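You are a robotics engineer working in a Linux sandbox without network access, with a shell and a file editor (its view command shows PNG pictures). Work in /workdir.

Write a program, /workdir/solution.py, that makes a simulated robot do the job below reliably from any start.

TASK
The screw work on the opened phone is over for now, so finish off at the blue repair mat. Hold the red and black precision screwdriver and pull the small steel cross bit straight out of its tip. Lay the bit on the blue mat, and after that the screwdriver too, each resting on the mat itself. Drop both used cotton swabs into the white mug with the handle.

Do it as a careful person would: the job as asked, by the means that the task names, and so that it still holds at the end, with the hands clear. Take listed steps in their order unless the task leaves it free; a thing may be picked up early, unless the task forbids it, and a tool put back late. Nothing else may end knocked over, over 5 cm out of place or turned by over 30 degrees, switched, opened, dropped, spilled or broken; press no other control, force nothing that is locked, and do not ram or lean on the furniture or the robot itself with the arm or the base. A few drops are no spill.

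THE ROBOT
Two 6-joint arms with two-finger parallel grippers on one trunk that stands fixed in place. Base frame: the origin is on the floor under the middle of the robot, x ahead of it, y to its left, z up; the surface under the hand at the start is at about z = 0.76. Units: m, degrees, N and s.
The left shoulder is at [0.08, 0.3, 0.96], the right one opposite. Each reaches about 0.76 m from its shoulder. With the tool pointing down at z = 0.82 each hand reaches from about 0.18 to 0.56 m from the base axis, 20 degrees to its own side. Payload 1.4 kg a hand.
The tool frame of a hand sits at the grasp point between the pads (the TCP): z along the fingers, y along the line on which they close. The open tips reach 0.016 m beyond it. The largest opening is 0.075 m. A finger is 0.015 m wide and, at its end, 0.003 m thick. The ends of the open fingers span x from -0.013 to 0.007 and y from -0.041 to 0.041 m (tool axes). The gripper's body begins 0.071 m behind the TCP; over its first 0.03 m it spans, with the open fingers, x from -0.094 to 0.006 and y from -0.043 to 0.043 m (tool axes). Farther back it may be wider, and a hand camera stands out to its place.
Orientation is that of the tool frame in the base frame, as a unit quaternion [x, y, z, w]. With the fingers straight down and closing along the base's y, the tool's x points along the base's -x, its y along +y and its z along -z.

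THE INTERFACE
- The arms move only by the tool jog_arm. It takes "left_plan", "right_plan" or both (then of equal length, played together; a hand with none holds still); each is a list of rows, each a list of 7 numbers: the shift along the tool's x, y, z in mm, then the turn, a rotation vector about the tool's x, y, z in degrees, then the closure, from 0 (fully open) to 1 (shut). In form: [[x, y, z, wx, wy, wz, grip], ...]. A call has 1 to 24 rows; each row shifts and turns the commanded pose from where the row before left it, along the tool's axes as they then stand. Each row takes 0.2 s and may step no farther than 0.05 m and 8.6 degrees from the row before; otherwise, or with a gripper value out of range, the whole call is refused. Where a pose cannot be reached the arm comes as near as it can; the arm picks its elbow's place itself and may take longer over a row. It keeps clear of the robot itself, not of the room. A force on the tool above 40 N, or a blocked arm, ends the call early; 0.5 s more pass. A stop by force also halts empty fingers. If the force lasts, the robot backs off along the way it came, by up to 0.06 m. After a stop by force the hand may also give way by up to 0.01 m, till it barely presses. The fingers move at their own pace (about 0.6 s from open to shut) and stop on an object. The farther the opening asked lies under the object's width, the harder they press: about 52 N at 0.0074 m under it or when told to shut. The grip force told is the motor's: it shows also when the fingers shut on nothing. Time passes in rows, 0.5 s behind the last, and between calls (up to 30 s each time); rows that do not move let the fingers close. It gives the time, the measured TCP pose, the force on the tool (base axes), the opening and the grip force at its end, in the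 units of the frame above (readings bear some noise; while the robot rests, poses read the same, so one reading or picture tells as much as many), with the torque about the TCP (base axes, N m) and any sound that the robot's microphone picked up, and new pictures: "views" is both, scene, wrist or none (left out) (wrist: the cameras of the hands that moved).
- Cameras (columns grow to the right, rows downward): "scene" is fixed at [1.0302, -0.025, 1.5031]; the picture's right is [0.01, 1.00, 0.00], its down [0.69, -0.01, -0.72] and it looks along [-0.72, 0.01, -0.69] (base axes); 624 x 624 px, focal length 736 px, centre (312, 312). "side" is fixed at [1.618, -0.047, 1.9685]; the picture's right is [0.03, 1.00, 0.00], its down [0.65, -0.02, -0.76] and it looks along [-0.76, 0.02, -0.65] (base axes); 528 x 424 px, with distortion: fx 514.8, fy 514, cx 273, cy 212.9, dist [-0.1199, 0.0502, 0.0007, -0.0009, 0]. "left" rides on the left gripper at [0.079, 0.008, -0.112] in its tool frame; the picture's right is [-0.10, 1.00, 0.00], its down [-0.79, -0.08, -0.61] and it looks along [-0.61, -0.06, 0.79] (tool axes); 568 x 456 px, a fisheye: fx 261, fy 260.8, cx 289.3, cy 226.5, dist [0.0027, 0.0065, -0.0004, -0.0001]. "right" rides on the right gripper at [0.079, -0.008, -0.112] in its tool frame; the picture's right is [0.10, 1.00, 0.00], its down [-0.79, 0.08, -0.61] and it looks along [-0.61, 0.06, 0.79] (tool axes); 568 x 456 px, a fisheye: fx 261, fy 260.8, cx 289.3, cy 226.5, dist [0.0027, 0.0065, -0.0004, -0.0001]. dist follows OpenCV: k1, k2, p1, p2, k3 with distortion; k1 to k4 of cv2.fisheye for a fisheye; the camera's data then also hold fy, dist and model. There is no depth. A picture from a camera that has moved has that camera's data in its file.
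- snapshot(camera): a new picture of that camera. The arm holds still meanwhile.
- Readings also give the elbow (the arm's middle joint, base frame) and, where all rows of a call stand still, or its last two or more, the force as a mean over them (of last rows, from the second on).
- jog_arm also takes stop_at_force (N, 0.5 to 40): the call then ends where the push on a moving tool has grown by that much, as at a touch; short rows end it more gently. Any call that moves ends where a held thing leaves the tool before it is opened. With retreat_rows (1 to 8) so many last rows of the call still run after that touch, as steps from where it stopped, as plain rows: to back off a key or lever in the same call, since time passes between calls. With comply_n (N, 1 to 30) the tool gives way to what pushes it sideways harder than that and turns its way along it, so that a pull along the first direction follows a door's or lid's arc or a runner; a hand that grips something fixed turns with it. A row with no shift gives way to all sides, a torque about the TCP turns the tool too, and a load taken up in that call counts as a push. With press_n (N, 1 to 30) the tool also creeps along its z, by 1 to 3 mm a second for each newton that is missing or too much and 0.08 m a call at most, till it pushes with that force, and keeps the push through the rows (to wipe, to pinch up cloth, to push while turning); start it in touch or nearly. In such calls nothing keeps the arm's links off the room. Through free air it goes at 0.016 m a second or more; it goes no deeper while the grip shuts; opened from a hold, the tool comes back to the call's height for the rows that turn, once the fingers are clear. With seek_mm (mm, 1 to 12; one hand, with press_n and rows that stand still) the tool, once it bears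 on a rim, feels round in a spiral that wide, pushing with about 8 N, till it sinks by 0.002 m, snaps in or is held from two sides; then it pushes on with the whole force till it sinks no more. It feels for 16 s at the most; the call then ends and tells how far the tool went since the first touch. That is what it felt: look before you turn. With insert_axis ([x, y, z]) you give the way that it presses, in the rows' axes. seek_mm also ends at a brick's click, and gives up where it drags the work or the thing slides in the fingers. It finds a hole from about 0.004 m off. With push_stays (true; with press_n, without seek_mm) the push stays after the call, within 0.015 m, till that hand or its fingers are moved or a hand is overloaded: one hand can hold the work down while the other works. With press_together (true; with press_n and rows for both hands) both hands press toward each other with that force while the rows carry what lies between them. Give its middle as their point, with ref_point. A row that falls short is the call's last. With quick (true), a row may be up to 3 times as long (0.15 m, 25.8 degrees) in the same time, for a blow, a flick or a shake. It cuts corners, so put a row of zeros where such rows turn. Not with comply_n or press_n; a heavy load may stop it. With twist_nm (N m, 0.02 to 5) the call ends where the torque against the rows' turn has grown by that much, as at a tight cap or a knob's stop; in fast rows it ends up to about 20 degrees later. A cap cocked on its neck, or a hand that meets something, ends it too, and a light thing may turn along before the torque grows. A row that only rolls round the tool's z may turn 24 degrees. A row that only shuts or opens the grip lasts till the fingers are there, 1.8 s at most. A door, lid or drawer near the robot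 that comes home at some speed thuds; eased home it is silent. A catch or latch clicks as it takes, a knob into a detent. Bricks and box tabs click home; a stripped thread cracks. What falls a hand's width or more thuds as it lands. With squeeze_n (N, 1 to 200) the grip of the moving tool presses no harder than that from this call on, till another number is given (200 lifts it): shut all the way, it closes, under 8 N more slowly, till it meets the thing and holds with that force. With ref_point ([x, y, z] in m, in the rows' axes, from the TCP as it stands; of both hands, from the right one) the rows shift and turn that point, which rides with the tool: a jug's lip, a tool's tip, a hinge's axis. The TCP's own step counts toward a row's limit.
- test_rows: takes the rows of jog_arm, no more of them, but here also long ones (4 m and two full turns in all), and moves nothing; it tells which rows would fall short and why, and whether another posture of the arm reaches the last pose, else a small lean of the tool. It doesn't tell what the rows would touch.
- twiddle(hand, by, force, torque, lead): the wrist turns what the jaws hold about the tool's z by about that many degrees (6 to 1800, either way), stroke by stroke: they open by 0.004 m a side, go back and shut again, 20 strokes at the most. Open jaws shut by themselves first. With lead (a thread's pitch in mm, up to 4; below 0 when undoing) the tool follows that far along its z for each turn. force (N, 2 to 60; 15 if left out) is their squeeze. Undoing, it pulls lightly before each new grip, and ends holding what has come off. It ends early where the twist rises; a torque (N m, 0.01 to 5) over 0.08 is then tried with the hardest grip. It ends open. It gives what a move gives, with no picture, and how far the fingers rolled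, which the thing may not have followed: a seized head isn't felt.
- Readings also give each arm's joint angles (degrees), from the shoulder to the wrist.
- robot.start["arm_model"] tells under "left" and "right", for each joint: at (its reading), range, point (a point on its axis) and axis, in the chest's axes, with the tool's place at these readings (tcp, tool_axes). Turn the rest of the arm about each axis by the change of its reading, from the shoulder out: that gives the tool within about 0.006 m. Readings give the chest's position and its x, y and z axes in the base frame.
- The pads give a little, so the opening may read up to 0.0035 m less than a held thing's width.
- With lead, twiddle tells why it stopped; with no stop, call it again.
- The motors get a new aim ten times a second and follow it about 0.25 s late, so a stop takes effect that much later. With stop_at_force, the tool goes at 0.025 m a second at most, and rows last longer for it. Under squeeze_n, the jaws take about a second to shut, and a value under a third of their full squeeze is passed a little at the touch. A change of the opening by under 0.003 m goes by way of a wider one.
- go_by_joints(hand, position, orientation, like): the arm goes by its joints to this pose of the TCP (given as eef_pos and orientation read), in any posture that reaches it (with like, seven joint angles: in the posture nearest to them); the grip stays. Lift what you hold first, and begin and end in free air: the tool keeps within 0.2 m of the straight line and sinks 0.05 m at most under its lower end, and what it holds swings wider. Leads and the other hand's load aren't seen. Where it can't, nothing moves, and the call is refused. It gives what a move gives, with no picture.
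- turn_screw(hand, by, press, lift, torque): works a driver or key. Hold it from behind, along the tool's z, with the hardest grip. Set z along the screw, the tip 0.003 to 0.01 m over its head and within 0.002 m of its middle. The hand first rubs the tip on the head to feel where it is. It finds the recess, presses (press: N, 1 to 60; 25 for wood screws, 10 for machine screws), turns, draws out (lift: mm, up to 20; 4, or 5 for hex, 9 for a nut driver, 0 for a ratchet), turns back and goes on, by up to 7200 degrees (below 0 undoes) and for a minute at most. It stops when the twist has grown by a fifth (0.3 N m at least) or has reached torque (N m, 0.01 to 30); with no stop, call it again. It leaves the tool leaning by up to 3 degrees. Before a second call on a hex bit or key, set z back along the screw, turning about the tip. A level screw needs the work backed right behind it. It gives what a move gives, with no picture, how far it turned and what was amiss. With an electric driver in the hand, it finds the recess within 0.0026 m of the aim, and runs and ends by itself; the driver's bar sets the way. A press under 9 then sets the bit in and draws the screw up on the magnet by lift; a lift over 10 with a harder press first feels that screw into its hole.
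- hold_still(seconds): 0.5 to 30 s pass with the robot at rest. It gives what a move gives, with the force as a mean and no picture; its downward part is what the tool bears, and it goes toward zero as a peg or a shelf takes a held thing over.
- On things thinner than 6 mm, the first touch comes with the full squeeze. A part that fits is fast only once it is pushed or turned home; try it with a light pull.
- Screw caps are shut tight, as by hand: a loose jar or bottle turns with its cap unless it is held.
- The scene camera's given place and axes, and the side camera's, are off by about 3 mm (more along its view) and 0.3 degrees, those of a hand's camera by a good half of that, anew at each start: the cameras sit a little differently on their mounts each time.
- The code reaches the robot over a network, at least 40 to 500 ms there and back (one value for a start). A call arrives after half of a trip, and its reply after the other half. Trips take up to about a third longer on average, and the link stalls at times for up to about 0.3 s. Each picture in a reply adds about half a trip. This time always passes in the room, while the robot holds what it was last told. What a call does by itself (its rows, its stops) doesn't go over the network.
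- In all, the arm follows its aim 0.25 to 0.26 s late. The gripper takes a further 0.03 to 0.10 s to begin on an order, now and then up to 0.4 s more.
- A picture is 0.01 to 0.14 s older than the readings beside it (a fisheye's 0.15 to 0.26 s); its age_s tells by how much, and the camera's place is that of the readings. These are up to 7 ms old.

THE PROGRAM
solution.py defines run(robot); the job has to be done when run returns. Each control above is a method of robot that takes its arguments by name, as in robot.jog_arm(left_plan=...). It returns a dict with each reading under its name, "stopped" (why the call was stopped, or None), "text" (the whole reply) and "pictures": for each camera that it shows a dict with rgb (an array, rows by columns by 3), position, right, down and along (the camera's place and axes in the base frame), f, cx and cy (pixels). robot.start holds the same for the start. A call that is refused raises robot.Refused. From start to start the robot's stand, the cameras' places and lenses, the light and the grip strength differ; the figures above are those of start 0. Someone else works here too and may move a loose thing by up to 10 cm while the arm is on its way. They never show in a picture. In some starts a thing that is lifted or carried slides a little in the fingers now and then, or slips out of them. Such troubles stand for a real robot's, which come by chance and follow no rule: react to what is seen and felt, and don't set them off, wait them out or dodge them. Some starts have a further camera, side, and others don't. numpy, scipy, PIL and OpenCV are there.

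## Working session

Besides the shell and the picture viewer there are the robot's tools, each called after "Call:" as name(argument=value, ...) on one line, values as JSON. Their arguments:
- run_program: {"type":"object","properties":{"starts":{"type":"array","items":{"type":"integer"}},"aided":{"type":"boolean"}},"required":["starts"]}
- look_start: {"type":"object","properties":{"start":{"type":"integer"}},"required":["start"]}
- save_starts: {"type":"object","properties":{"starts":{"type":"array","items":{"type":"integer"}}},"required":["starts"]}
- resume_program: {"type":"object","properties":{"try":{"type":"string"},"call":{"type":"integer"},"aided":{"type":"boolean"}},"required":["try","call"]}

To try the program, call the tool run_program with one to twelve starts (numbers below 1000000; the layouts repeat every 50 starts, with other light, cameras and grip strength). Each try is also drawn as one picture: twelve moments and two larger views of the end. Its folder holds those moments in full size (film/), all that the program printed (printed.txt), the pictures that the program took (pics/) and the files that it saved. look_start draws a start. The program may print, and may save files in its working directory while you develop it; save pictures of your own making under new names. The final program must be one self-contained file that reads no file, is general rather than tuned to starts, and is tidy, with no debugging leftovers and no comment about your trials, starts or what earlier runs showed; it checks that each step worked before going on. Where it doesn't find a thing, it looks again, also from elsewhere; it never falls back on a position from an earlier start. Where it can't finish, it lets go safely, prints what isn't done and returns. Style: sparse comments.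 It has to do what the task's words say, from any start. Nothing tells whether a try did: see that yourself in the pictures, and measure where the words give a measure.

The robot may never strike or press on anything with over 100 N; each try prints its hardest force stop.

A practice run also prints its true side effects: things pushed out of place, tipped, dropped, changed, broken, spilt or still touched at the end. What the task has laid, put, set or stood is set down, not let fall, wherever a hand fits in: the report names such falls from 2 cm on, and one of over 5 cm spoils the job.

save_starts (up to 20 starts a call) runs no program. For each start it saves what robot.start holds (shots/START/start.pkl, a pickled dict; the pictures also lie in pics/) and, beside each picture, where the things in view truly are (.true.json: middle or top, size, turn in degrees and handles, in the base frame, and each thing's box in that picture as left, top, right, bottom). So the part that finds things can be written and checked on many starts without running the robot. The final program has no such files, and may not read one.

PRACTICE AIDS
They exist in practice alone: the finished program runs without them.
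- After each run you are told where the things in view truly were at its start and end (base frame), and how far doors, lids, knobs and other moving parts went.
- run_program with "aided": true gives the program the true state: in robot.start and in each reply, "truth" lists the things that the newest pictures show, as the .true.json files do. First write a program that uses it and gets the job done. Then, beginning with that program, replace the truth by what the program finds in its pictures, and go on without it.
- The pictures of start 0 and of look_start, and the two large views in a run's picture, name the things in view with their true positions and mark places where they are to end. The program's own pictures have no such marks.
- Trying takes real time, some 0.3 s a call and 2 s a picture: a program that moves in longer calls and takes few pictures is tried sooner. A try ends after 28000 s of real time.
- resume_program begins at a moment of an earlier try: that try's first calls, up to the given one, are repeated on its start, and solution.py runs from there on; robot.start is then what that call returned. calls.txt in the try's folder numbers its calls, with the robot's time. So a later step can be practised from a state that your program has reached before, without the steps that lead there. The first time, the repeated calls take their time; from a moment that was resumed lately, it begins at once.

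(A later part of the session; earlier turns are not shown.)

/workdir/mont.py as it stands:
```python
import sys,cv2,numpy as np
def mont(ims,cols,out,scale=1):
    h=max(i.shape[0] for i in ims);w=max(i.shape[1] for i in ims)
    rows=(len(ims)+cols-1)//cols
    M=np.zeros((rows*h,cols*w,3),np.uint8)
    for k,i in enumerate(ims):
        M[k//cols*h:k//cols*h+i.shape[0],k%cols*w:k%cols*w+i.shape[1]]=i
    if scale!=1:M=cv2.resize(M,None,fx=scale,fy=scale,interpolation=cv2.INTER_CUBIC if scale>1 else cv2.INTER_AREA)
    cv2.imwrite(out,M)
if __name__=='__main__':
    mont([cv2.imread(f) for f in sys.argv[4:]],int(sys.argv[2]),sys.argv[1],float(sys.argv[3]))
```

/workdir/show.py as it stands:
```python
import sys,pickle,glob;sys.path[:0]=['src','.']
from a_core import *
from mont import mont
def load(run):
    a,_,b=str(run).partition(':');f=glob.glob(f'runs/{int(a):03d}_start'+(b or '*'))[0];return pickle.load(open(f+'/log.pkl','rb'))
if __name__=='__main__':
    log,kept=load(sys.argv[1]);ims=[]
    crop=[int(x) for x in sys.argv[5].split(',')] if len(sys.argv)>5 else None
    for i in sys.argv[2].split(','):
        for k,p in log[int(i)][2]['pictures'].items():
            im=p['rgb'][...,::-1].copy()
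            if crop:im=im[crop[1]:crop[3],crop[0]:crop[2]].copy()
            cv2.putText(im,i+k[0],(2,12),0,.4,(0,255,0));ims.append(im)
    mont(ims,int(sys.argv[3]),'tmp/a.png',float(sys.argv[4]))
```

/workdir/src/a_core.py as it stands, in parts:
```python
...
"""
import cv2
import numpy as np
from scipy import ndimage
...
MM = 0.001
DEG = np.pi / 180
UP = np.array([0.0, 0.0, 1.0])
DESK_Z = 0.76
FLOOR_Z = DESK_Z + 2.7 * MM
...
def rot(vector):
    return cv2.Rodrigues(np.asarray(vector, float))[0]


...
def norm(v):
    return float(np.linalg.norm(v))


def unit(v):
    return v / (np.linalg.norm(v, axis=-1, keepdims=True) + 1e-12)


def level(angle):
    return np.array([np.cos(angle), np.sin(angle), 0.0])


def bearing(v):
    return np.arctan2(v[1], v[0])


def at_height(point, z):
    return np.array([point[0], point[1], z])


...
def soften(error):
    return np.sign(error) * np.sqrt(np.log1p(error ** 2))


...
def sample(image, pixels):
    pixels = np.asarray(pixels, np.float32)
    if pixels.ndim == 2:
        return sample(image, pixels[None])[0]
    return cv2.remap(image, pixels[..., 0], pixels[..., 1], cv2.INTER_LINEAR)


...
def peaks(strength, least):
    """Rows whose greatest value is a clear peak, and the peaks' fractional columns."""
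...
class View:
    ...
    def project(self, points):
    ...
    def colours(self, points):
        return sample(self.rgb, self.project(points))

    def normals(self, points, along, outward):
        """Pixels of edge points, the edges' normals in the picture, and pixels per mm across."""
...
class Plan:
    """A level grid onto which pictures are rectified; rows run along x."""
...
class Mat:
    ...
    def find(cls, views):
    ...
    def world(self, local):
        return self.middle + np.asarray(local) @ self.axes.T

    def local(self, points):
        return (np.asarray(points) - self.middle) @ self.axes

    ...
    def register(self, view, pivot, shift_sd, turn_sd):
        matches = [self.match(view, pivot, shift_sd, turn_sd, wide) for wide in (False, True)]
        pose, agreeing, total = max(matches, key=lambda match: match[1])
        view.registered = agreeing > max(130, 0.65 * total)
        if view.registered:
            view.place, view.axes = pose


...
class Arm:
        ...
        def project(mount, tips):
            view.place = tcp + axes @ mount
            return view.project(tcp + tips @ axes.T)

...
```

View /workdir/tmp/a.png

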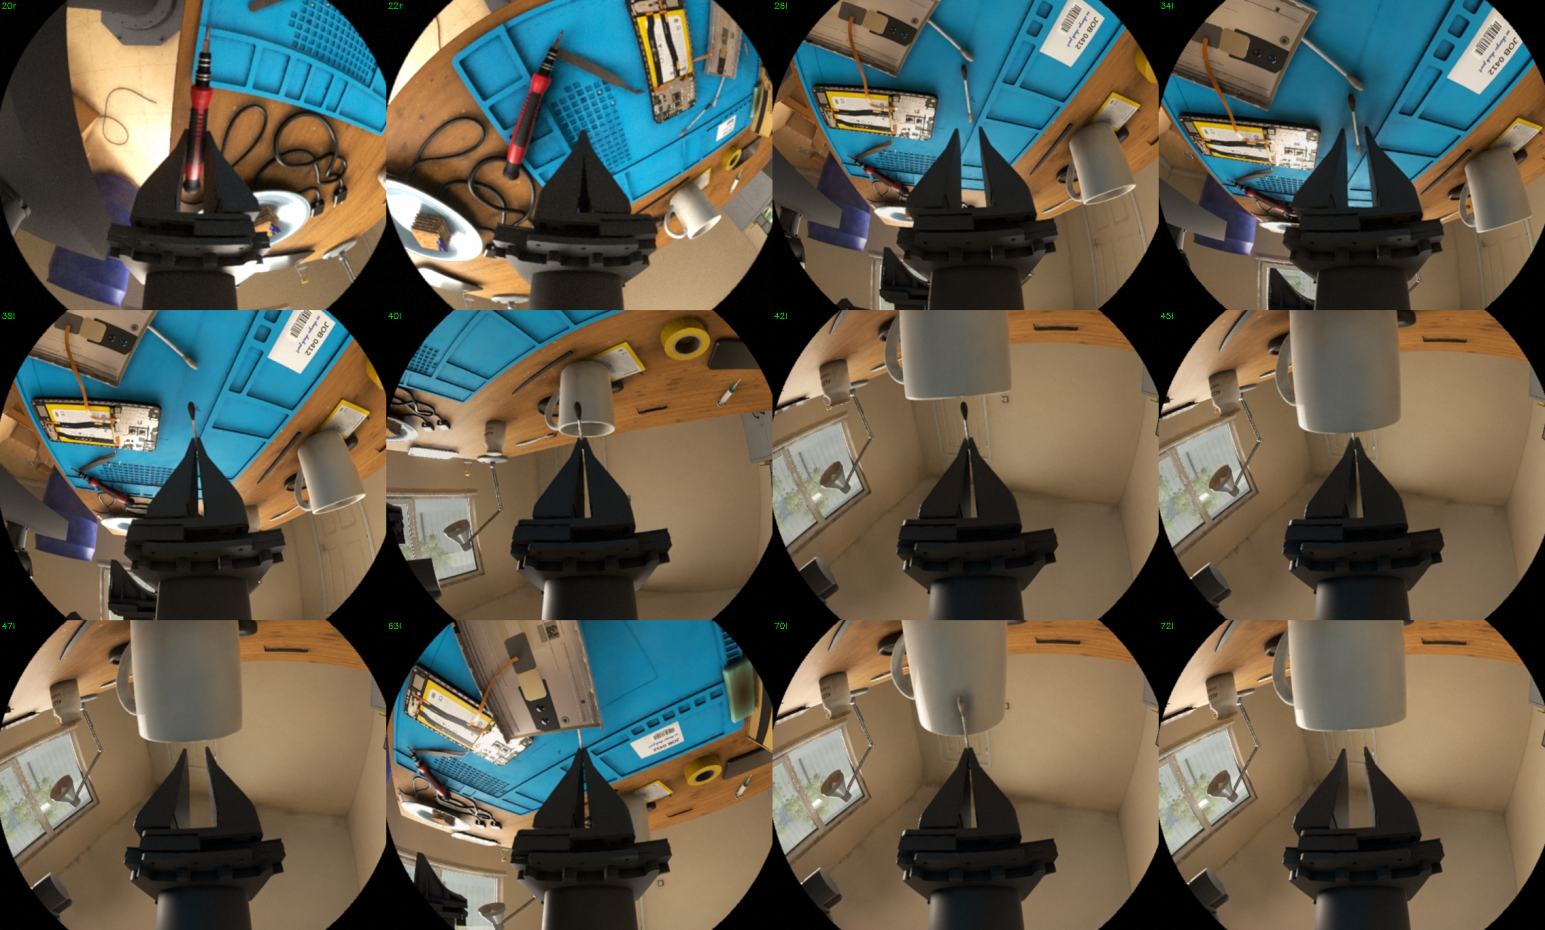

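```bash
cd /workdir && sed -n 17,62p runs/007_start2/dbg.txt | sed 's/mount.*//' | cut -c1-130; python3 show.py 7:2 24,26,27,29,30,33,34,38,39,42,43,45 4 1.5 150,0,430,270; python3 - <<'E'
from show import *
log,kept=load('7:2')
print(log[34][2].keys()); print([t for t in log[34][2]['truth'] if 'bit' in str(t) or 'driver' in str(t)] if isinstance(log[34][2]['truth'],list) else log[34][2]['truth'].keys())
E
```

```text
[18] grip right (0,) {'squeeze_n': 40} 0.0151 39.8
[19] look right True tcp [ 0.228  -0.2263  0.7777] jump [-0.1  0.5  0.3] [-0.2  0.   0.1] 
[20] move right [ 0.228 -0.227  0.81 ] err [2.2 0.3 0.5] F [0.7, -0.1, 0.9] op 0.0151 t 34.6
[21] look right True tcp [ 0.2301 -0.2267  0.8105] jump [ 0.2 -0.1 -0. ] [-0.1 -0.1  0. ] 
[22] move right [ 0.348 -0.108  0.816] err [-1.1 -1.8 -2.7] F [2.9, 0.7, -0.9] op 0.0151 t 39.5
[23] look right True tcp [ 0.3459 -0.1115  0.8125] jump [-1.1 -1.7 -0.8] [-0.3  0.   0.1] 
[24] move right [ 0.454 -0.069  0.809] err [-0.5 -1.2 -2.1] F [3.1, 1.7, -1.7] op 0.0151 t 42.4
[25] look right True tcp [ 0.4529 -0.0693  0.8062] jump [-1.   0.6 -1.1] [-0.1  0.1  0.1] 
[26] move left [0.37  0.005 0.852] err [ 1.   0.3 -1.1] F [-0.9, -0.2, -1.0] op 0.0221 t 46.3
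[27] look left True tcp [0.3708 0.0053 0.8497] jump [-0.7 -0.1 -1.3] [0.6 0.6 0. ] 
[28] look right True tcp [ 0.4529 -0.0694  0.806 ] jump [ 0.2 -0.3  0.1] [-0.  -0.1 -0.1] 
[29] move left [ 0.374 -0.025  0.823] err [ 1.1 -0.2  0.5] F [1.6, -0.5, 0.2] op 0.0221 t 49.7
[30] look left True tcp [ 0.3748 -0.0253  0.8237] jump [ 0.2  0.2 -0.3] [ 0.   0.  -0.1] 
[31] look right True tcp [ 0.4529 -0.0694  0.8061] jump [ 0.  -0.1  0.1] [ 0.1  0.1 -0. ] 
[32] settle left [ 1.3 -0.1  0.1] -> [ 0.5 -0.6 -0.2] in 1
[33] move left [ 0.375 -0.038  0.811] err [ 0.7 -1.3 -0.1] F [3.8, -1.8, -0.4] op 0.0221 t 54.3
[34] settle left [ 0.8  0.7 -1.1] -> [ 0.4  0.  -0.1] in 1
[35] look left True tcp [ 0.3745 -0.0392  0.811 ] jump [-0.7 -0.7 -0.1] [-0.   0.  -0.2] 
[36] look right True tcp [ 0.453  -0.0695  0.8062] jump [ 0.1 -0.1  0. ] [ 0.   0.1 -0.1] 
[36] settle left [-0.5  0.5 -0.7] -> [-0.5  0.5 -0.7] in 0
[37] grip left (0,) {'squeeze_n': 30} 0.0032 31.3
[38] look left True tcp [ 0.3747 -0.0392  0.811 ] jump [0.2 0.  0.2] [ 0.  0. -0.] 
[39] look right True tcp [ 0.453  -0.0695  0.8062] jump [ 0.  -0.   0.1] [ 0.  0. -0.] 
[41] move left [ 0.351 -0.033  0.811] err [-1.   0.8 -1.3] F [-2.0, 1.5, 0.2] op 0.0031 t 63.6
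[42] look left True tcp [ 0.3505 -0.0318  0.8098] jump [0.9 0.2 0. ] [-0.  -0.   0.2] 
[43] look right True tcp [ 0.4499 -0.0657  0.8073] jump [-0.7  1.  -0.3] [-0.1 -0.2  0.2] 
[44] move left [0.398 0.162 0.81 ] err [ 0.1 -1.4 -0.6] F [2.1, -0.8, 0.1] op 0.0031 t 68.0
[45] look left True tcp [0.3978 0.1609 0.81  ] jump [-0.4  0.3  0.6] [-0.1  0.  -0.1] 
[46] move left [0.398 0.162 0.78 ] err [-2.2  0.4 -1.1] F [-2.4, -0.4, -0.8] op 0.0031 t 71.0
[46] settle left [-2.5  0.2 -0.5] -> [-2.5  0.2 -0.5] in 0
[47] look left True tcp [0.3956 0.1621 0.7797] jump [-0.2 -0.3  0.7] [ 0.   0.1 -0.1] 
[48] grip left (0.012,) {} 0.0121 0.0
[49] move left [0.398 0.162 0.82 ] err [-0.2 -0.4 -0.4] F [-1.7, -0.1, -0.2] op 0.0121 t 75.5
[50] look left True tcp [0.398  0.1613 0.8195] jump [ 0.2 -0.3 -0.1] [-0.  -0.2  0.1] 
[51] move right [ 0.368 -0.103  0.81 ] err [-0.6 -0.6 -2.5] F [0.4, 0.7, -1.2] op 0.0151 t 79.4
[52] look right True tcp [ 0.3669 -0.1036  0.8075] jump [-0.5  0.   0. ] [-0.3 -0.1  0. ] 
[53] move right [ 0.398 -0.103  0.8  ] err [-0.6 -0.6 -2.7] F [-1.0, 0.4, -1.0] op 0.0151 t 81.8
[54] look right True tcp [ 0.3974 -0.1031  0.7976] jump [-0.1  0.5  0.2] [ 0.   0.1 -0. ] 
[55] move right [ 0.398 -0.103  0.782] err [-1.7 -0.8  1.3] F [-3.2, -1.2, 0.5] op 0.0151 t 84.4
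[56] look right True tcp [ 0.3963 -0.1038  0.7832] jump [0.  0.  0.1] [ 0.1  0.  -0. ] 
[57] grip right (0.03,) {} 0.0301 0.0
[58] move right [ 0.398 -0.103  0.83 ] err [-1.3 -0.6 -1.8] F [-4.5, -1.6, -1.7] op 0.0301 t 88.7
[59] look right True tcp [ 0.3972 -0.1032  0.8286] jump [0.5 0.4 0.3] [ 0.  -0.2  0.1] 
[61] move right [ 0.318 -0.218  0.906] err [ 0.3 -0.3 -2.4] F [-1.5, 0.0, -0.8] op 0.0301 t 92.4
[62] move left [0.409 0.041 0.83 ] err [-1.3  1.  -2. ] F [3.8, -2.5, -1.1] op 0.016 t 96.0
[63] look left True tcp [0.4062 0.0427 0.8293] jump [-1.4  0.5  1.7] [0.5 0.1 0.2] 
dict_keys(['stopped', 'text', 'clock', 'left_eef_pos', 'left_orientation', 'left_contact_force', 'left_wrist_torque', 'left_opening', 'left_grip_force', 'left_joint angles', 'left_elbow', 'right_eef_pos', 'right_orientation', 'right_contact_force', 'right_wrist_torque', 'right_opening', 'right_grip_force', 'right_joint angles', 'right_elbow', "left joints allow a turn about the tool's z of", 'chest position', 'chest axes', 'truth', 'pictures'])
[{'name': 'precision screwdriver', 'centre': [0.44, -0.065, 0.801], 'size': [0.018, 0.018, 0.109], 'yaw': 78.0, 'tilt': 88, 'foot_top_z': [0.788, 0.815]}, {'name': 'cross bit', 'centre': [0.383, -0.053, 0.803], 'size': [0.004, 0.004, 0.028], 'yaw': 78.0, 'tilt': 88, 'foot_top_z': [0.8, 0.806]}, {'name': 'screwdriver swivel cap', 'centre': [0.506, -0.08, 0.799], 'moves': 'turns', 'axis': [-0.97, 0.22, 0.03], 'pivot': [0.504, -0.08, 0.799], 'now': 0.3, 'shut_open': [0.0, 360.0]}]
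```

View /workdir/tmp/a.png

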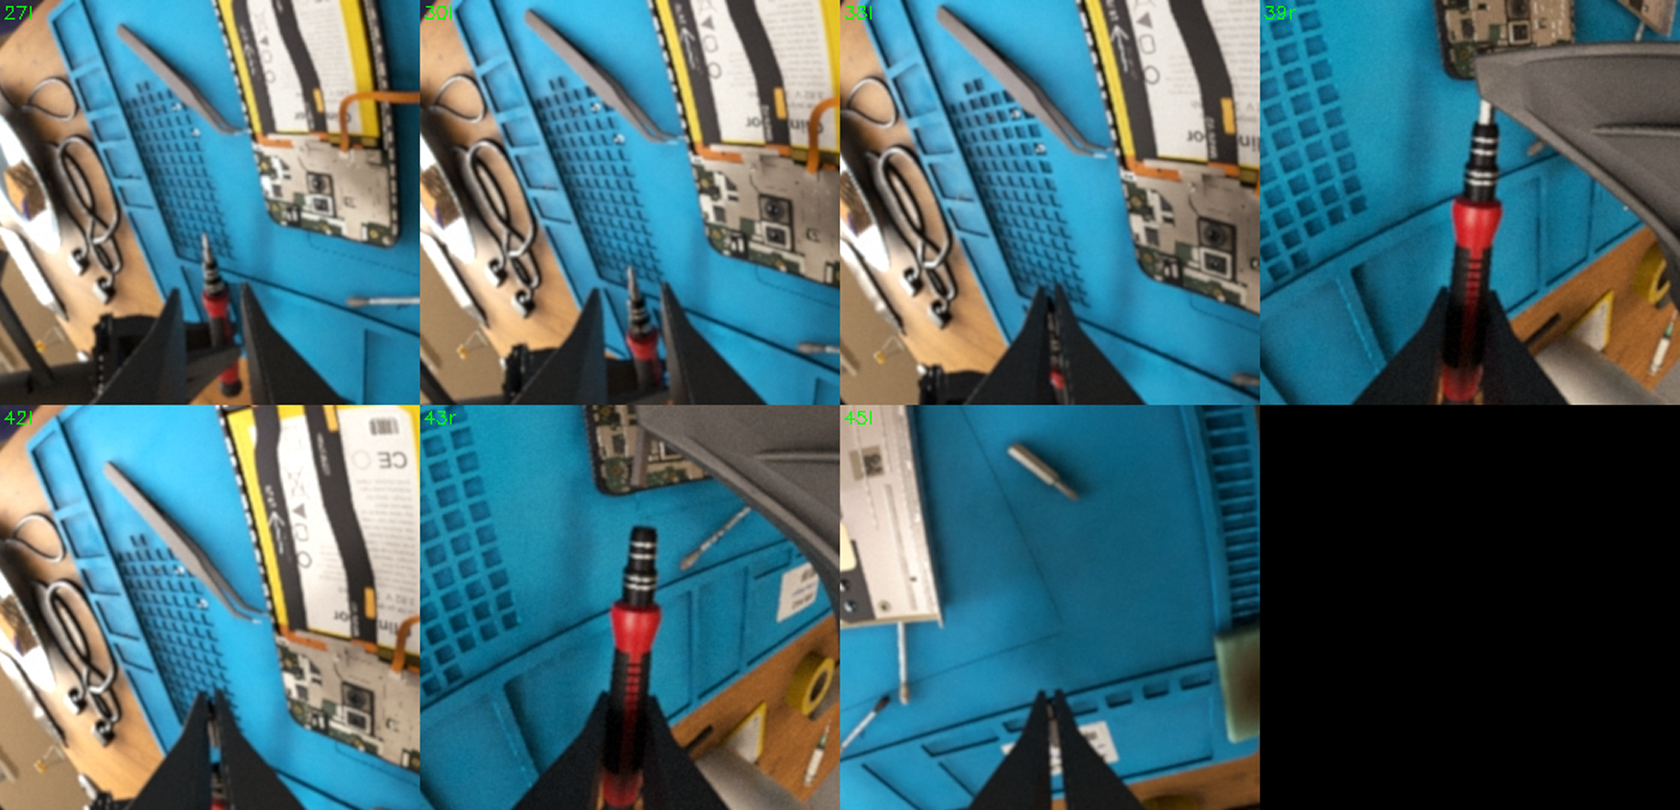

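```bash
cd /workdir && cat > trace.py <<'E'
from show import *
log,kept=load(sys.argv[1]);last={}
names=sys.argv[2].split(',') if len(sys.argv)>2 else ['mug','silicone','precision','cross','swab']
for i,(n,k,r) in enumerate(log):
    for t in r.get('truth',[]):
        if not any(w in t['name'] for w in names):continue
        c=np.array(t['centre']);l=last.setdefault(t['name'],[])
        if not any(norm(c-p)<0.0019 for p in (l if 'swab' in t['name'] else l[-1:])):
            l.append(c);print(i,t['name'][-6:],(c*1000).astype(int),t.get('yaw'),t.get('tilt'),end=' | ')
E
python3 trace.py 7:0; echo; echo; python3 trace.py 7:2; echo; python3 - <<'E'
from show import *
log,kept=load('7:0')
print(log[21][2]['text'][-300:]);print(log[46][2]['text'][-200:]);print(log[71][2]['text'][-200:],log[71][2].keys())
print([t for t in log[70][2]['truth'] if 'mug' in str(t) or 'swab' in str(t)])
E
```

```text
0 driver [ 277 -216  772] 10.0 87 | 0 ir mat [418  28 763] -90.0 0 | 0 n swab [459  37 765] -69.0 30 | 0 mug [658   4 808] -90.0 4 | 0 n swab [420  99 765] 147.0 29 | 7 ss bit [ 274 -158  775] 10.0 87 | 19 driver [ 277 -216  805] 9.0 88 | 19 ss bit [ 274 -157  808] 9.0 88 | 21 driver [ 344 -156  773] -131.0 93 | 21 ss bit [ 305 -112  770] -131.0 93 | 37 n swab [460  36 803] -70.0 28 | 39 n swab [567  60 896] -26.0 36 | 41 n swab [658  23 896] -27.0 63 | 44 n swab [657  22 874] -27.0 63 | 46 n swab [665  18 796] -27.0 53 | 60 n swab [434  91 767] 147.0 30 | 61 n swab [439  88 768] 147.0 30 | 62 n swab [432  91 799] 147.0 30 | 64 n swab [561  65 887] 155.0 38 | 66 n swab [672  15 799] -26.0 44 | 66 mug [668   1 811] -91.0 13 | 66 n swab [657  25 899] 154.0 65 | 69 n swab [676  13 801] -27.0 40 | 69 mug [673  -3 812] -92.0 20 | 69 n swab [655  25 875] 154.0 65 | 71 n swab [652  24 786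] -26.0 38 | 71 mug [655  10 808] -90.0 3 | 71 n swab [550  77 767] -23.0 149 | 

0 driver [ 227 -216  772] 10.0 87 | 0 ir mat [368  28 763] -90.0 0 | 0 n swab [409  37 765] -69.0 30 | 0 mug [608   4 808] -90.0 4 | 0 n swab [370  99 765] 147.0 29 | 7 ss bit [ 224 -158  775] 10.0 87 | 20 driver [ 229 -216  806] 9.0 87 | 20 ss bit [ 226 -158  808] 9.0 87 | 22 driver [ 333 -109  806] 79.0 87 | 22 ss bit [277 -95 809] 79.0 87 | 24 driver [440 -65 801] 78.0 88 | 24 ss bit [383 -52 803] 78.0 88 | 41 driver [437 -62 802] 80.0 88 | 41 ss bit [358 -47 802] 77.0 88 | 44 ss bit [408 153 798] 77.0 90 | 46 ss bit [406 155 768] 76.0 90 | 48 ss bit [406 155 765] 77.0 90 | 51 driver [ 353 -110  801] 109.0 86 | 53 driver [ 384 -110  791] 109.0 87 | 55 driver [ 383 -110  775] 101.0 90 | 57 driver [ 383 -110  772] 94.0 93 | 70 n swab [409  38 767] -69.0 63 | 72 n swab [409  38 802] -69.0 62 | 74 n swab [519  65 895] -27.0 64 | 76 n swab [608  25 902] -26.0 76 | 79 n swab [605  26 878] -27.0 76 | 81 n swab [608  23 786] -27.0 87 | 93 n swab [393  83 766] 147.0 30 | 95 n swab [393  82 801] 147.0 30 | 97 n swab [514  69 892] 154.0 38 | 99 n swab [603  26 892] 153.0 64 | 102 n swab [602  28 871] 153.0 64 | 104 n swab [610  26 788] 152.0 38 | 
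49, -0.2568, 1.194]
right joints allow a turn about the tool's z of: [70.0, -170.0]
chest position: [0.0001, 0.0001, 0.9601]
chest axes: [[1.0, 0.0001, 0.0], [-0.0001, 1.0, 0.0], [0.0, 0.0, 1.0]]
stopped in row 14 (right hand): the held thing left the tool; the commanded pose is now the measured one
elbow: [0.1701, -0.2752, 1.207]
left joints allow a turn about the tool's z of: [120.0, -110.0]
chest position: [0.0001, 0.0001, 0.9601]
chest axes: [[1.0, 0.0, 0.0], [0.0, 1.0, 0.0], [0.0, 0.0, 1.0]]
2, -0.2752, 1.2069]
left joints allow a turn about the tool's z of: [120.0, -110.0]
chest position: [0.0001, 0.0001, 0.9601]
chest axes: [[1.0, 0.0, 0.0], [0.0, 1.0, 0.0], [0.0, 0.0, 1.0]]
heard: thud dict_keys(['stopped', 'text', 'clock', 'left_eef_pos', 'left_orientation', 'left_contact_force', 'left_mean force', 'left_wrist_torque', 'left_opening', 'left_grip_force', 'left_joint angles', 'left_elbow', 'right_eef_pos', 'right_orientation', 'right_contact_force', 'right_mean force', 'right_wrist_torque', 'right_opening', 'right_grip_force', 'right_joint angles', 'right_elbow', "left joints allow a turn about the tool's z of", 'chest position', 'chest axes', 'heard', 'truth', 'pictures'])
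[{'name': 'used cotton swab', 'centre': [0.676, 0.013, 0.801], 'size': [0.072, 0.004, 0.005], 'yaw': -27.0, 'tilt': 40, 'foot_top_z': [0.781, 0.82]}, {'name': 'mug', 'centre': [0.673, -0.003, 0.812], 'size': [0.116, 0.078, 0.095], 'yaw': -92.0, 'tilt': 20, 'foot_top_z': [0.745, 0.879], 'handles': [[0.673, -0.057, 0.809]]}, {'name': 'used cotton swab', 'centre': [0.655, 0.025, 0.875], 'size': [0.074, 0.004, 0.005], 'yaw': 154.0, 'tilt': 65, 'foot_top_z': [0.842, 0.909]}]
```

```bash
cd /workdir && cat >> show.py <<'E'
def views(run):
    """registered hand views and fixed views of a run with the truth known at that call"""
    log,kept=load(run);K={c:o for c,n,o in kept if n=='view'}
    v0=View(log[0][2]['pictures']['scene']);mat=Mat.find([v0]);truth={};out=[]
    for i,(n,k,r) in enumerate(log):
        seen={}
        for t in r.get('truth',[]): seen.setdefault(t['name'],[]).append(t)
        truth={**truth,**seen}
        for cam,p in r.get('pictures',{}).items():
            v=View(p)
            if cam in('scene','side'): mat.register(v,mat.middle,0.015,0.02)
            elif i in K: v.place,v.axes,v.registered=K[i][1],K[i][2],K[i][5];v.pose=K[i][3];v.opening=K[i][4]
            else: continue
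            out.append((i,cam,v,truth))
    off=at_height(mat.middle-truth['silicone repair mat'][0]['centre'],0) if truth else None
    return mat,off,out
E
cat > tmp/t3.py <<'E'
import sys;sys.path[:0]=['.']
from show import *
ims=[]
for run,ids in(('7:2',(10,12,25,43,27)),('7:0',(10,20,22))):
  mat,off,V=views(run)
  for i,cam,v,T in V:
    if i not in ids: continue
    c=np.array(T['precision screwdriver'][0]['centre'])+off;d=unit(c-off-T['screwdriver swivel cap'][0]['pivot'])
    n=unit(np.cross(d,v.place-c))
    s,t=np.meshgrid(np.arange(-85,80,.125),np.arange(-14,14,.125))
    im=v.colours(c+s[...,None]*MM*d+t[...,None]*MM*n)[...,::-1].astype(np.uint8).copy()
    for x in range(-80,80,10): cv2.line(im,((x+85)*8,0),((x+85)*8,12),(0,255,0));cv2.putText(im,str(x),((x+85)*8,24),0,.5,(0,255,0))
    for y in (-10,-5,0,5,10): im[(y+14)*8,::8]=(0,255,255)
    ims.append(im)
mont(ims,1,'tmp/a.png',.75)
E
python3 tmp/t3.py
```

```text
(no output)
```

View /workdir/tmp/a.png

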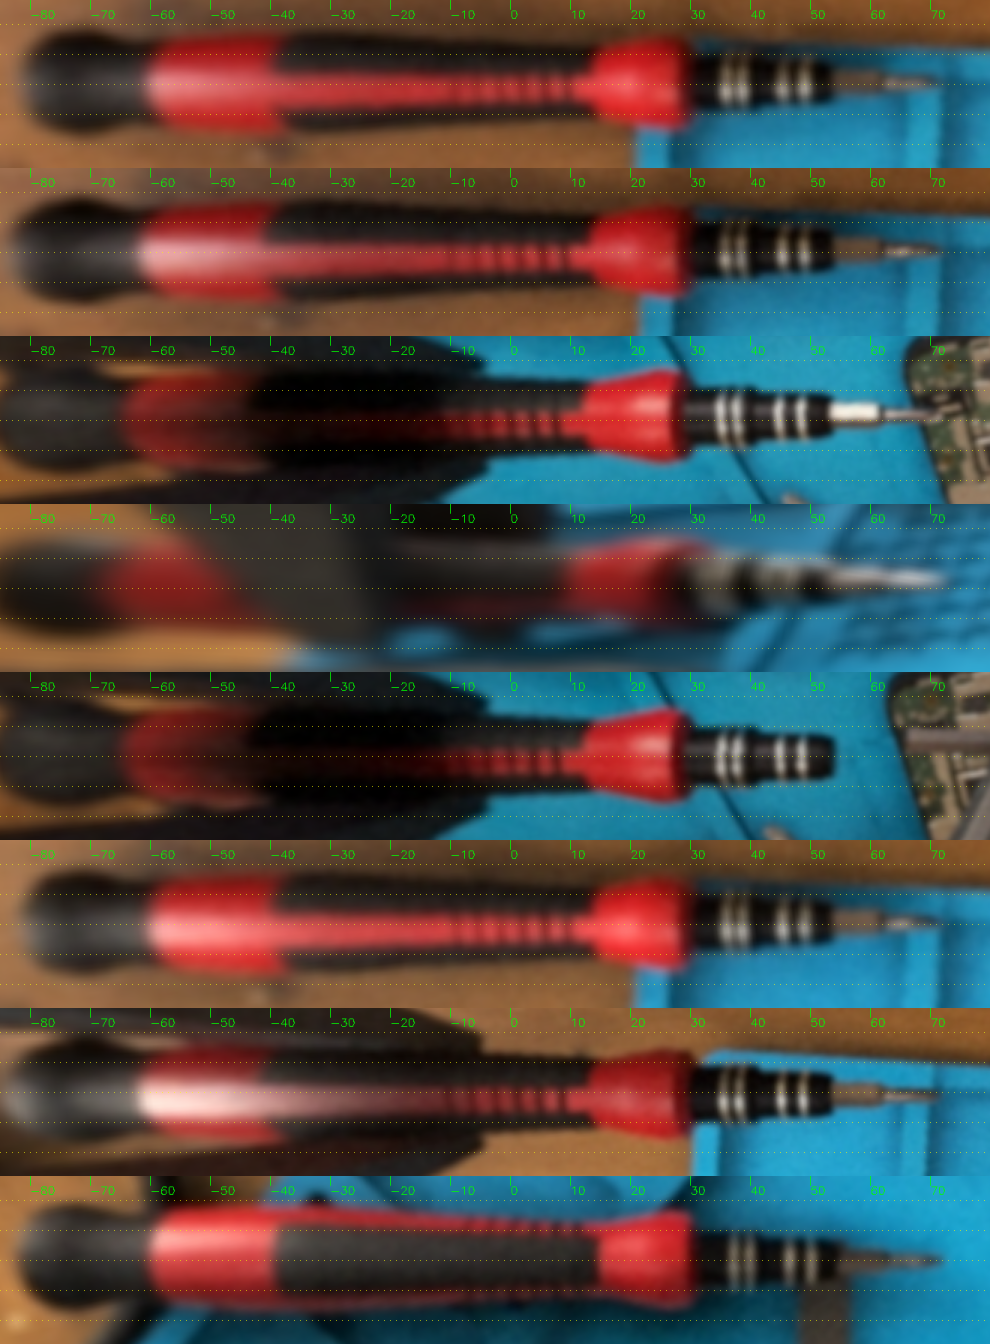

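```bash
cd /workdir && python3 - <<'E'
s=open('src/a_core.py').read()
s=s.replace('''    pixels = np.asarray(pixels, np.float32)
    if pixels.ndim == 2:
        return sample(image, pixels[None])[0]
    return cv2.remap(image, pixels[..., 0], pixels[..., 1], cv2.INTER_LINEAR)
''','''    flat = np.asarray(pixels, np.float32).reshape(-1, 2)
    rows = np.pad(flat, ((0, 1024 - len(flat) % 1024), (0, 0))).reshape(-1, 1024, 2)
    values = cv2.remap(image, rows, None, cv2.INTER_LINEAR).reshape(-1, *image.shape[2:])
    return values[:len(flat)].reshape(*np.shape(pixels)[:-1], *image.shape[2:])
''')
s=s.replace("import cv2\n","from typing import NamedTuple\n\nimport cv2\n",1)
open('src/a_core.py','w').write(s)
E
cat > src/b_see.py <<'E'


# ---------------------------------------------------------------- finding things

class Rod(NamedTuple):
    centre: np.ndarray
    axis: np.ndarray
    length: float = 0.0

    def at(self, distance):
        return self.centre + np.multiply.outer(distance, self.axis)

    def into(self, tcp, axes):
        return Rod((self.centre - tcp) @ axes, self.axis @ axes, self.length)

    def out_of(self, tcp, axes):
        return Rod(tcp + axes @ self.centre, axes @ self.axis, self.length)


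def ramp(value, low, high):
    return np.clip((value - low) / (high - low), 0, 1)


def redness(rgb):
    r, g, b = np.moveaxis(rgb, -1, 0)
    return (r - g - np.maximum(g - b, 0)) / (r + g + 20)


def paleness(rgb):
    return (rgb.min(-1) + 10) / (rgb.max(-1) + 10)


# The screwdriver's radius along its axis, in mm from the middle of its body toward the bit.
PROFILE = np.array([(-55, 7.5), (-45, 8.3), (-35, 8), (-10, 6.8), (12, 5.7), (26, 7.8), (30.5, 7),
                    (31, 4.8), (42, 4.8), (43, 4), (51, 3.9), (54, 3.1)]).T * MM
CAP_END, COLLAR, CHUCK_END, BIT_END = -76 * MM, 22 * MM, 54 * MM, 72 * MM
HANDLE_RADIUS = 8.5 * MM


def screwdriver_likeness(view, centres, axes):
    """How well the front half and the rear half show for each of these poses, 0 to 1."""
    across = unit(np.cross(axes, view.place - centres))
    facing = np.cross(across, axes)

    def patch(alongs, acrosses, height):
        s, t = (grid.reshape(-1, 1, 1) * MM for grid in np.meshgrid(alongs, acrosses))
        return view.colours(centres + s * axes + t * across + height * MM * facing)

    def red(*where):
        return ramp(redness(patch(*where)), 0.08, 0.45).mean(0)

    def dark(*where):
        return ramp(patch(*where).max(-1), 170, 50).mean(0)

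    front = red((18, 22, 27), (-4, 0, 4), 5) * dark((34, 41, 45, 51), (0,), 2) * (1 - red((22,), (-13, 13), 0))
    rear = red((-51, -45, -39), (-5, 0, 5), 6) * dark((-68, -61), (-4, 4), 5) * (1 - red((-45,), (-14, 14), 0))
    return front, rear


def screwdriver_edges(view, rod):
    """Points on the outline and on the red parts' ends, with directions along and off the edge."""
    across = unit(np.cross(rod.axis, view.place - rod.centre))
    facing = np.cross(across, rod.axis)
    edges = [(s, side * across, rod.axis, side * across)
             for s in (*range(-52, 12, 6), *range(13, 30, 3), 33, 36, 39, 45, 48, 51) for side in (-1, 1)]
    rings = [(s, np.cos(a) * facing + np.sin(a) * across, np.cos(a) * across - np.sin(a) * facing, way * rod.axis)
             for s, way in ((-55, -1), (-35, 1), (15, -1), (30.5, 1)) for a in np.arange(-50, 51, 25) * DEG]
    s, radial, along, outward = map(np.array, zip(*edges, *rings))
    points = rod.at(s * MM) + radial * np.interp(s * MM, *PROFILE)[:, None]
    return points, along, outward, np.arange(len(s)) >= len(edges)


def fit_screwdriver(views, guess, frame, shift_sd, turn_sd):
    """Refine a pose by the edges; the guess is trusted as far as told along the frame's axes."""
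    def posed(x):
        return Rod(guess.centre + frame @ (x[:3] * shift_sd), rot(frame @ (x[3:] * turn_sd)) @ guess.axis)

    def matches(view, x, reach):
        points, along, outward, ring = screwdriver_edges(view, posed(x))
        pixels, normal, _ = view.normals(points, along, outward)
        offsets = np.arange(-reach - 1, reach + 1.1, 0.5)
        rgb = sample(view.rgb, pixels[:, None] + normal[:, None] * offsets[:, None])
        tone = np.where(ring[:, None], rgb[..., 1] - rgb[..., 0], rgb[..., 1])
        rows, columns = peaks(tone[:, 4:] - tone[:, :-4], 12)
        return view, rows, normal[rows], pixels[rows] + normal[rows] * (columns / 2 - reach)[:, None]

    def misfit(x, found, spread):
        errors = [((view.project(screwdriver_edges(view, posed(x))[0][rows]) - pixels) * normal).sum(1)
                  for view, rows, normal, pixels in found]
        return np.r_[soften(np.concatenate(errors) / spread), x]

    x = np.zeros(6)
    for reach, spread in ((7, 2), (4, 1), (2.5, 0.7)):
        found = [matches(view, x, reach) for view in views]
        x = least_squares(misfit, x, args=(found, spread), xtol=1e-3).x
    return posed(x)


def find_screwdriver(views, middle, reach):
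    """The screwdriver lying within reach of a point, from the first picture that shows it."""
    cells = Plan(at_height(middle, FLOOR_Z + HANDLE_RADIUS + MM), (reach, reach), 3 * MM).points.reshape(-1, 3)
    turns = np.array([level(angle) for angle in np.arange(0, 360, 3) * DEG])
    for view in views:
        collars = cells[redness(view.colours(cells)) > 0.25]
        if not len(collars):
            continue
        axes = np.tile(turns, (len(collars), 1))
        centres = np.repeat(collars, len(turns), 0) - COLLAR * axes
        score = np.prod(screwdriver_likeness(view, centres, axes), 0)
        best = score.argmax()
        find_screwdriver.score = score[best]
        if score[best] > 0.1:
            return fit_screwdriver([view], Rod(centres[best], axes[best]), np.eye(3),
                                   np.array([5, 5, 1.5]) * MM, np.array([2, 2, 5]) * DEG)
    return None


MUG_RADIUS, MUG_HEIGHT = 39 * MM, 95 * MM


def mug_likeness(view, feet):
    """How well a pale, upright cylinder of the mug's size shows on each of these spots."""
    away = unit((feet - view.place) * [1, 1, 0])[:, None]
    across = np.cross(UP, away)
    turn = np.r_[[90] * 7, [-90] * 7, np.linspace(-70, 70, 9)][:, None] * DEG
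    rise = np.r_[np.tile(np.linspace(0.2, 0.95, 7), 2), [1] * 9][:, None] * MUG_HEIGHT
    from_above = np.sign(view.place[2] - DESK_Z - MUG_HEIGHT)
    radial = np.sin(turn) * across + np.cos(turn) * away * from_above
    points = feet[:, None] + MUG_RADIUS * radial + rise * UP
    along = np.where(rise < MUG_HEIGHT, UP, np.cross(UP, radial))
    outward = unit(np.cross(along, points - view.place))
    outward *= np.sign((outward * (radial + UP)).sum(-1, keepdims=True))
    inner, outer = (view.colours(points + side * 4 * MM * outward) for side in (-1, 1))
    contrast = np.linalg.norm(np.log((inner + 15) / (outer + 15)), axis=-1)

    def white(rgb):
        return ramp(paleness(rgb), 0.42, 0.6) * ramp(rgb.min(-1), 40, 75)

    body = view.colours(feet[:, None] + rise[:14] * UP + 0.4 * MUG_RADIUS * radial[:, :14])
    return (white(inner) * ramp(contrast, 0.05, 0.7)).mean(1) * white(body).mean(1)


def find_mug(views, middle, reach):
    feet = Plan(at_height(middle, DESK_Z), (reach, reach), 3 * MM).points.reshape(-1, 3)
    scores = np.array([mug_likeness(view, feet) for view in views])
    best = (scores ** 2).sum(0).argmax()
    find_mug.scores = scores, feet
    return feet[best] + MUG_HEIGHT * UP if scores[:, best].max() > 0.45 else None
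E
cat > lib.py <<'E'
import sys;sys.path[:0]=['.']
from show import *
exec(open('src/b_see.py').read())
import json,time
np.set_printoptions(precision=1,suppress=True,linewidth=200)
def shot(k):
    st=pickle.load(open(f'shots/{k}/start.pkl','rb'));V={c:View(p) for c,p in st['pictures'].items()}
    mat=Mat.find([V['scene']])
    for c in ('scene','side'): mat.register(V[c],mat.middle,0.015,0.02)
    return st,V,mat
E
cat > tmp/t4.py <<'E'
import sys;sys.path[:0]=['.']
from lib import *
S={}
for k in range(40):
    st,V,mat=shot(k)
    for n in('left','right'): V[n]=Arm(None,n,dict(st),mat).first_view
    for v in V.values(): v.rgb=v.rgb.astype(np.float16)
    S[k]=V,mat
pickle.dump(S,open('tmp/shots.pkl','wb'))
print([(k,c) for k in S for c in S[k][0] if not S[k][0][c].registered])
E
time python3 tmp/t4.py
cat >> lib.py <<'E'
def shots():
    S=pickle.load(open('tmp/shots.pkl','rb'))
    for k in list(S):
        V,mat=S.pop(k)
        for v in V.values(): v.rgb=v.rgb.astype(np.float32)
        yield k,V,mat
E
cat > tmp/t5.py <<'E'
import sys;sys.path[:0]=['.']
from lib import *
for k,V,mat in shots():
    o=f'{k:2d}'
    for c in('scene','side','right'):
        t=time.time();r=find_screwdriver([V[c]],mat.middle,.4)
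        o+=f' {c[:2]} {find_screwdriver.score:.2f} '+('-' if r is None else f'{(mat.local(r.centre)/MM-[-141,-244,6]).round().astype(int)} {(bearing(r.axis)-mat.yaw)/DEG-92.7:.0f}')
    o+=' |'
    for c in('scene','side'):
        m=find_mug([V[c]],mat.world([.15,0,0]),.33);sc,feet=find_mug.scores;b=sc[0].argmax();far=np.linalg.norm(mat.local(feet)-[.24,0,0],axis=1)>.05
        o+=f' {c[:2]} {sc[0][b]:.2f}/{sc[0][far].max():.2f} {(mat.local(feet[b])[:2]/MM-[240,-3]).round().astype(int)}'
    print(o.replace('  ',' ').replace('[ ','['))
E
time python3 tmp/t5.py
```

```text
[]
 0 sc 0.98 [-1 0 0] -358 si 0.44 [2 0 0] -362 ri 0.95 [0 0 1] -359 | sc 0.93/0.69 [0 -3] si 0.74/0.61 [-3 -3]
 1 sc 0.88 [10 -26 -1] -539 si 0.57 [5 1 -1] -356 ri 0.89 [0 -1 1] -360 | sc 0.86/0.56 [-3 -2] si 0.95/0.43 [-3 -5]
 2 sc 0.71 [-3 -1 1] 7 si 0.52 [-2 2 0] 0 ri 0.52 - | sc 0.92/0.57 [-3 -3] si 0.80/0.76 [-6 0]
 3 sc 0.71 [-8 -1 1] 1 si 0.39 [3 1 -1] 1 ri 0.00 - | sc 0.86/0.86 [-282  69] si 0.81/0.52 [0 -3]
 4 sc 0.90 [-1 0 0] -360 si 0.93 [3 -1 0] -351 ri 0.97 [-1 -1 1] -360 | sc 0.53/0.39 [9 3] si 0.74/0.58 [0 -3]
 5 sc 0.98 [2 1 0] -1 si 0.07 - ri 0.93 [0 0 1] 0 | sc 0.85/0.60 [-6 -4] si 0.55/0.49 [0 2]
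 6 sc 0.85 [-1 0 1] -359 si 0.47 [-11 -3  1] -361 ri 0.88 [0 0 1] -360 | sc 0.90/0.48 [0 -6] si 0.62/0.55 [0 18]
 7 sc 0.98 [-1 0 0] -359 si 0.55 [1 0 0] -357 ri 0.55 - | sc 0.98/0.47 [0 -3] si 0.91/0.47 [-3 -6]
 8 sc 0.83 [7 0 0] -355 si 0.72 [6 3 -1] -354 ri 0.51 [3 -22  0] -536 | sc 0.90/0.90 [-243  60] si 0.70/0.46 [6 0]
 9 sc 0.23 [-11 -3  1] -360 si 0.68 [-1 0 0] -358 ri 0.64 [-1 -1 1] -360 | sc 0.82/0.57 [0 -11] si 0.91/0.91 [-265  64]
10 sc 1.00 [-1 0 0] 1 si 0.32 [-11 -3  1] -0 ri 0.97 [0 0 1] 0 | sc 0.85/0.46 [-3 -3] si 0.76/0.41 [3 -9]
11 sc 0.93 [-1 0 0] 2 si 0.28 [52 555  0] 28 ri 0.84 [0 -1 1] 0 | sc 0.89/0.49 [-6 -6] si 0.84/0.45 [0 -9]
12 sc 0.82 [-1 0 1] 3 si 0.71 [-2 0 0] 1 ri 0.01 - | sc 0.87/0.83 [-3 -9] si 0.89/0.47 [-3 -3]
13 sc 0.91 [-1 0 0] -359 si 0.43 [-1 0 0] -359 ri 0.00 - | sc 0.91/0.44 [0 -3] si 0.82/0.52 [0 -9]
14 sc 0.89 [-2 0 1] -2 si 0.85 [1 1 0] 3 ri 0.88 [0 -1 1] 0 | sc 0.84/0.57 [-3 -3] si 0.73/0.59 [24 6]
15 sc 0.85 [-1 -1 0] -357 si 0.35 [73 534  0] -522 ri 0.92 [0 0 1] -360 | sc 0.82/0.82 [-288  78] si 0.71/0.65 [6 21]
16 sc 0.85 [1 1 0] -361 si 0.61 [4 -24  0] -533 ri 0.80 [0 -1 1] -360 | sc 0.87/0.34 [-3 -8] si 0.80/0.63 [3 -5]
17 sc 0.57 [-1 -1 1] -358 si 0.78 [47 580  1] -344 ri 0.78 - | sc 0.76/0.69 [-6 -5] si 0.45/0.44 [3 1]
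18 sc 0.92 [-1 0 1] -358 si 0.41 [2 2 0] -358 ri 0.00 - | sc 0.76/0.58 [-3 -3] si 0.73/0.33 [-6 -9]
19 sc 0.28 [27 646  0] -511 si 0.62 [0 1 0] -360 ri 0.88 [0 -1 1] -360 | sc 0.85/0.68 [-6 0] si 0.80/0.54 [0 -3]
20 sc 0.65 [-11 -2  1] -1 si 0.70 [-1 0 0] -1 ri 0.52 [0 0 1] 0 | sc 0.78/0.52 [0 -7] si 0.84/0.84 [-257  68]
21 sc 0.76 [1 -22  0] -171 si 0.54 [3 3 0] -1 ri 0.86 [0 -1 1] -0 | sc 0.90/0.66 [-3 -3] si 0.86/0.59 [6 0]
22 sc 0.84 [-7 -1 1] -359 si 0.30 [0 1 0] -359 ri 0.01 - | sc 0.92/0.80 [-3 -9] si 0.73/0.50 [15 9]
23 sc 0.11 [177 658  0] -193 si 0.55 [0 0 1] 1 ri 0.00 - | sc 0.91/0.67 [9 -1] si 0.77/0.68 [-3 -7]
24 sc 0.81 [-1 0 1] -358 si 0.45 [2 1 0] -359 ri 0.82 [-1 -1 1] -360 | sc 0.80/0.64 [-3 -3] si 0.78/0.61 [0 -6]
25 sc 0.89 [1 0 0] -361 si 0.63 [3 562  1] -533 ri 0.93 [0 -1 1] -360 | sc 0.80/0.73 [0 -3] si 0.45/0.45 [-420 318]
26 sc 0.89 [-2 0 0] 3 si 0.29 [-1 -1 0] -3 ri 0.29 - | sc 0.89/0.59 [-6 -4] si 0.82/0.82 [-267 -29]
27 sc 0.85 [-5 0 1] -3 si 0.53 [42 558  0] -174 ri 0.03 - | sc 0.82/0.49 [-3 -4] si 0.33/0.33 [-257 -326]
28 sc 0.70 [-9 -1 1] -0 si 0.75 [-4 0 1] -4 ri 1.00 [-1 -1 1] 0 | sc 0.74/0.54 [-3 -6] si 0.90/0.54 [-3 -3]
29 sc 0.67 [-10 -2  1] -361 si 0.69 [-3 -1 0] -355 ri 0.85 [0 -1 1] -360 | sc 0.91/0.36 [0 -9] si 0.89/0.56 [0 0]
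30 sc 0.85 [-11 -2  1] -361 si 0.19 [112 644  0] -563 ri 0.01 - | sc 0.74/0.51 [6 15] si 0.89/0.57 [3 -3]
31 sc 0.92 [-1 0 0] -359 si 0.68 [0 -1 1] -363 ri 0.00 - | sc 0.73/0.41 [0 -12] si 0.88/0.50 [3 -6]
32 sc 0.93 [-3 -1 0] -356 si 0.45 [101 543  0] -573 ri 0.91 [0 -1 1] -360 | sc 0.93/0.78 [-3 -9] si 0.41/0.39 [0 3]
33 sc 0.91 [0 1 0] -1 si 0.38 [0 1 0] 2 ri 0.38 - | sc 0.95/0.44 [-3 -6] si 0.77/0.46 [-3 -6]
34 sc 0.73 [-1 0 0] -359 si 0.40 [-3 -23  0] -541 ri 0.00 - | sc 0.80/0.44 [3 -6] si 0.83/0.47 [-3 0]
35 sc 0.82 [-3 -1 0] 4 si 0.51 [-7 -1 1] -4 ri 0.91 [0 -1 1] 0 | sc 0.81/0.81 [-275  71] si 0.72/0.72 [-411 312]
36 sc 1.00 [-2 0 0] -360 si 0.36 [-5 1 1] -366 ri 0.36 - | sc 0.90/0.41 [0 -3] si 0.82/0.43 [0 -9]
37 sc 0.79 [-1 0 1] -357 si 0.61 [-1 0 0] -359 ri 0.00 - | sc 0.79/0.72 [-6 -6] si 0.93/0.60 [-3 -3]
38 sc 0.94 [-1 0 1] -358 si 0.86 [0 1 0] -359 ri 1.00 [-1 -1 1] -360 | sc 0.87/0.57 [-3 -3] si 0.68/0.34 [0 -3]
39 sc 0.88 [-1 0 0] -359 si 0.44 [2 -24  0] -535 ri 0.00 - | sc 0.88/0.44 [3 0] si 0.69/0.65 [-3 -6]
real	0m20.444s
user	0m19.320s
sys	0m1.168s

real	1m17.799s
user	1m13.805s
sys	0m5.772s
```

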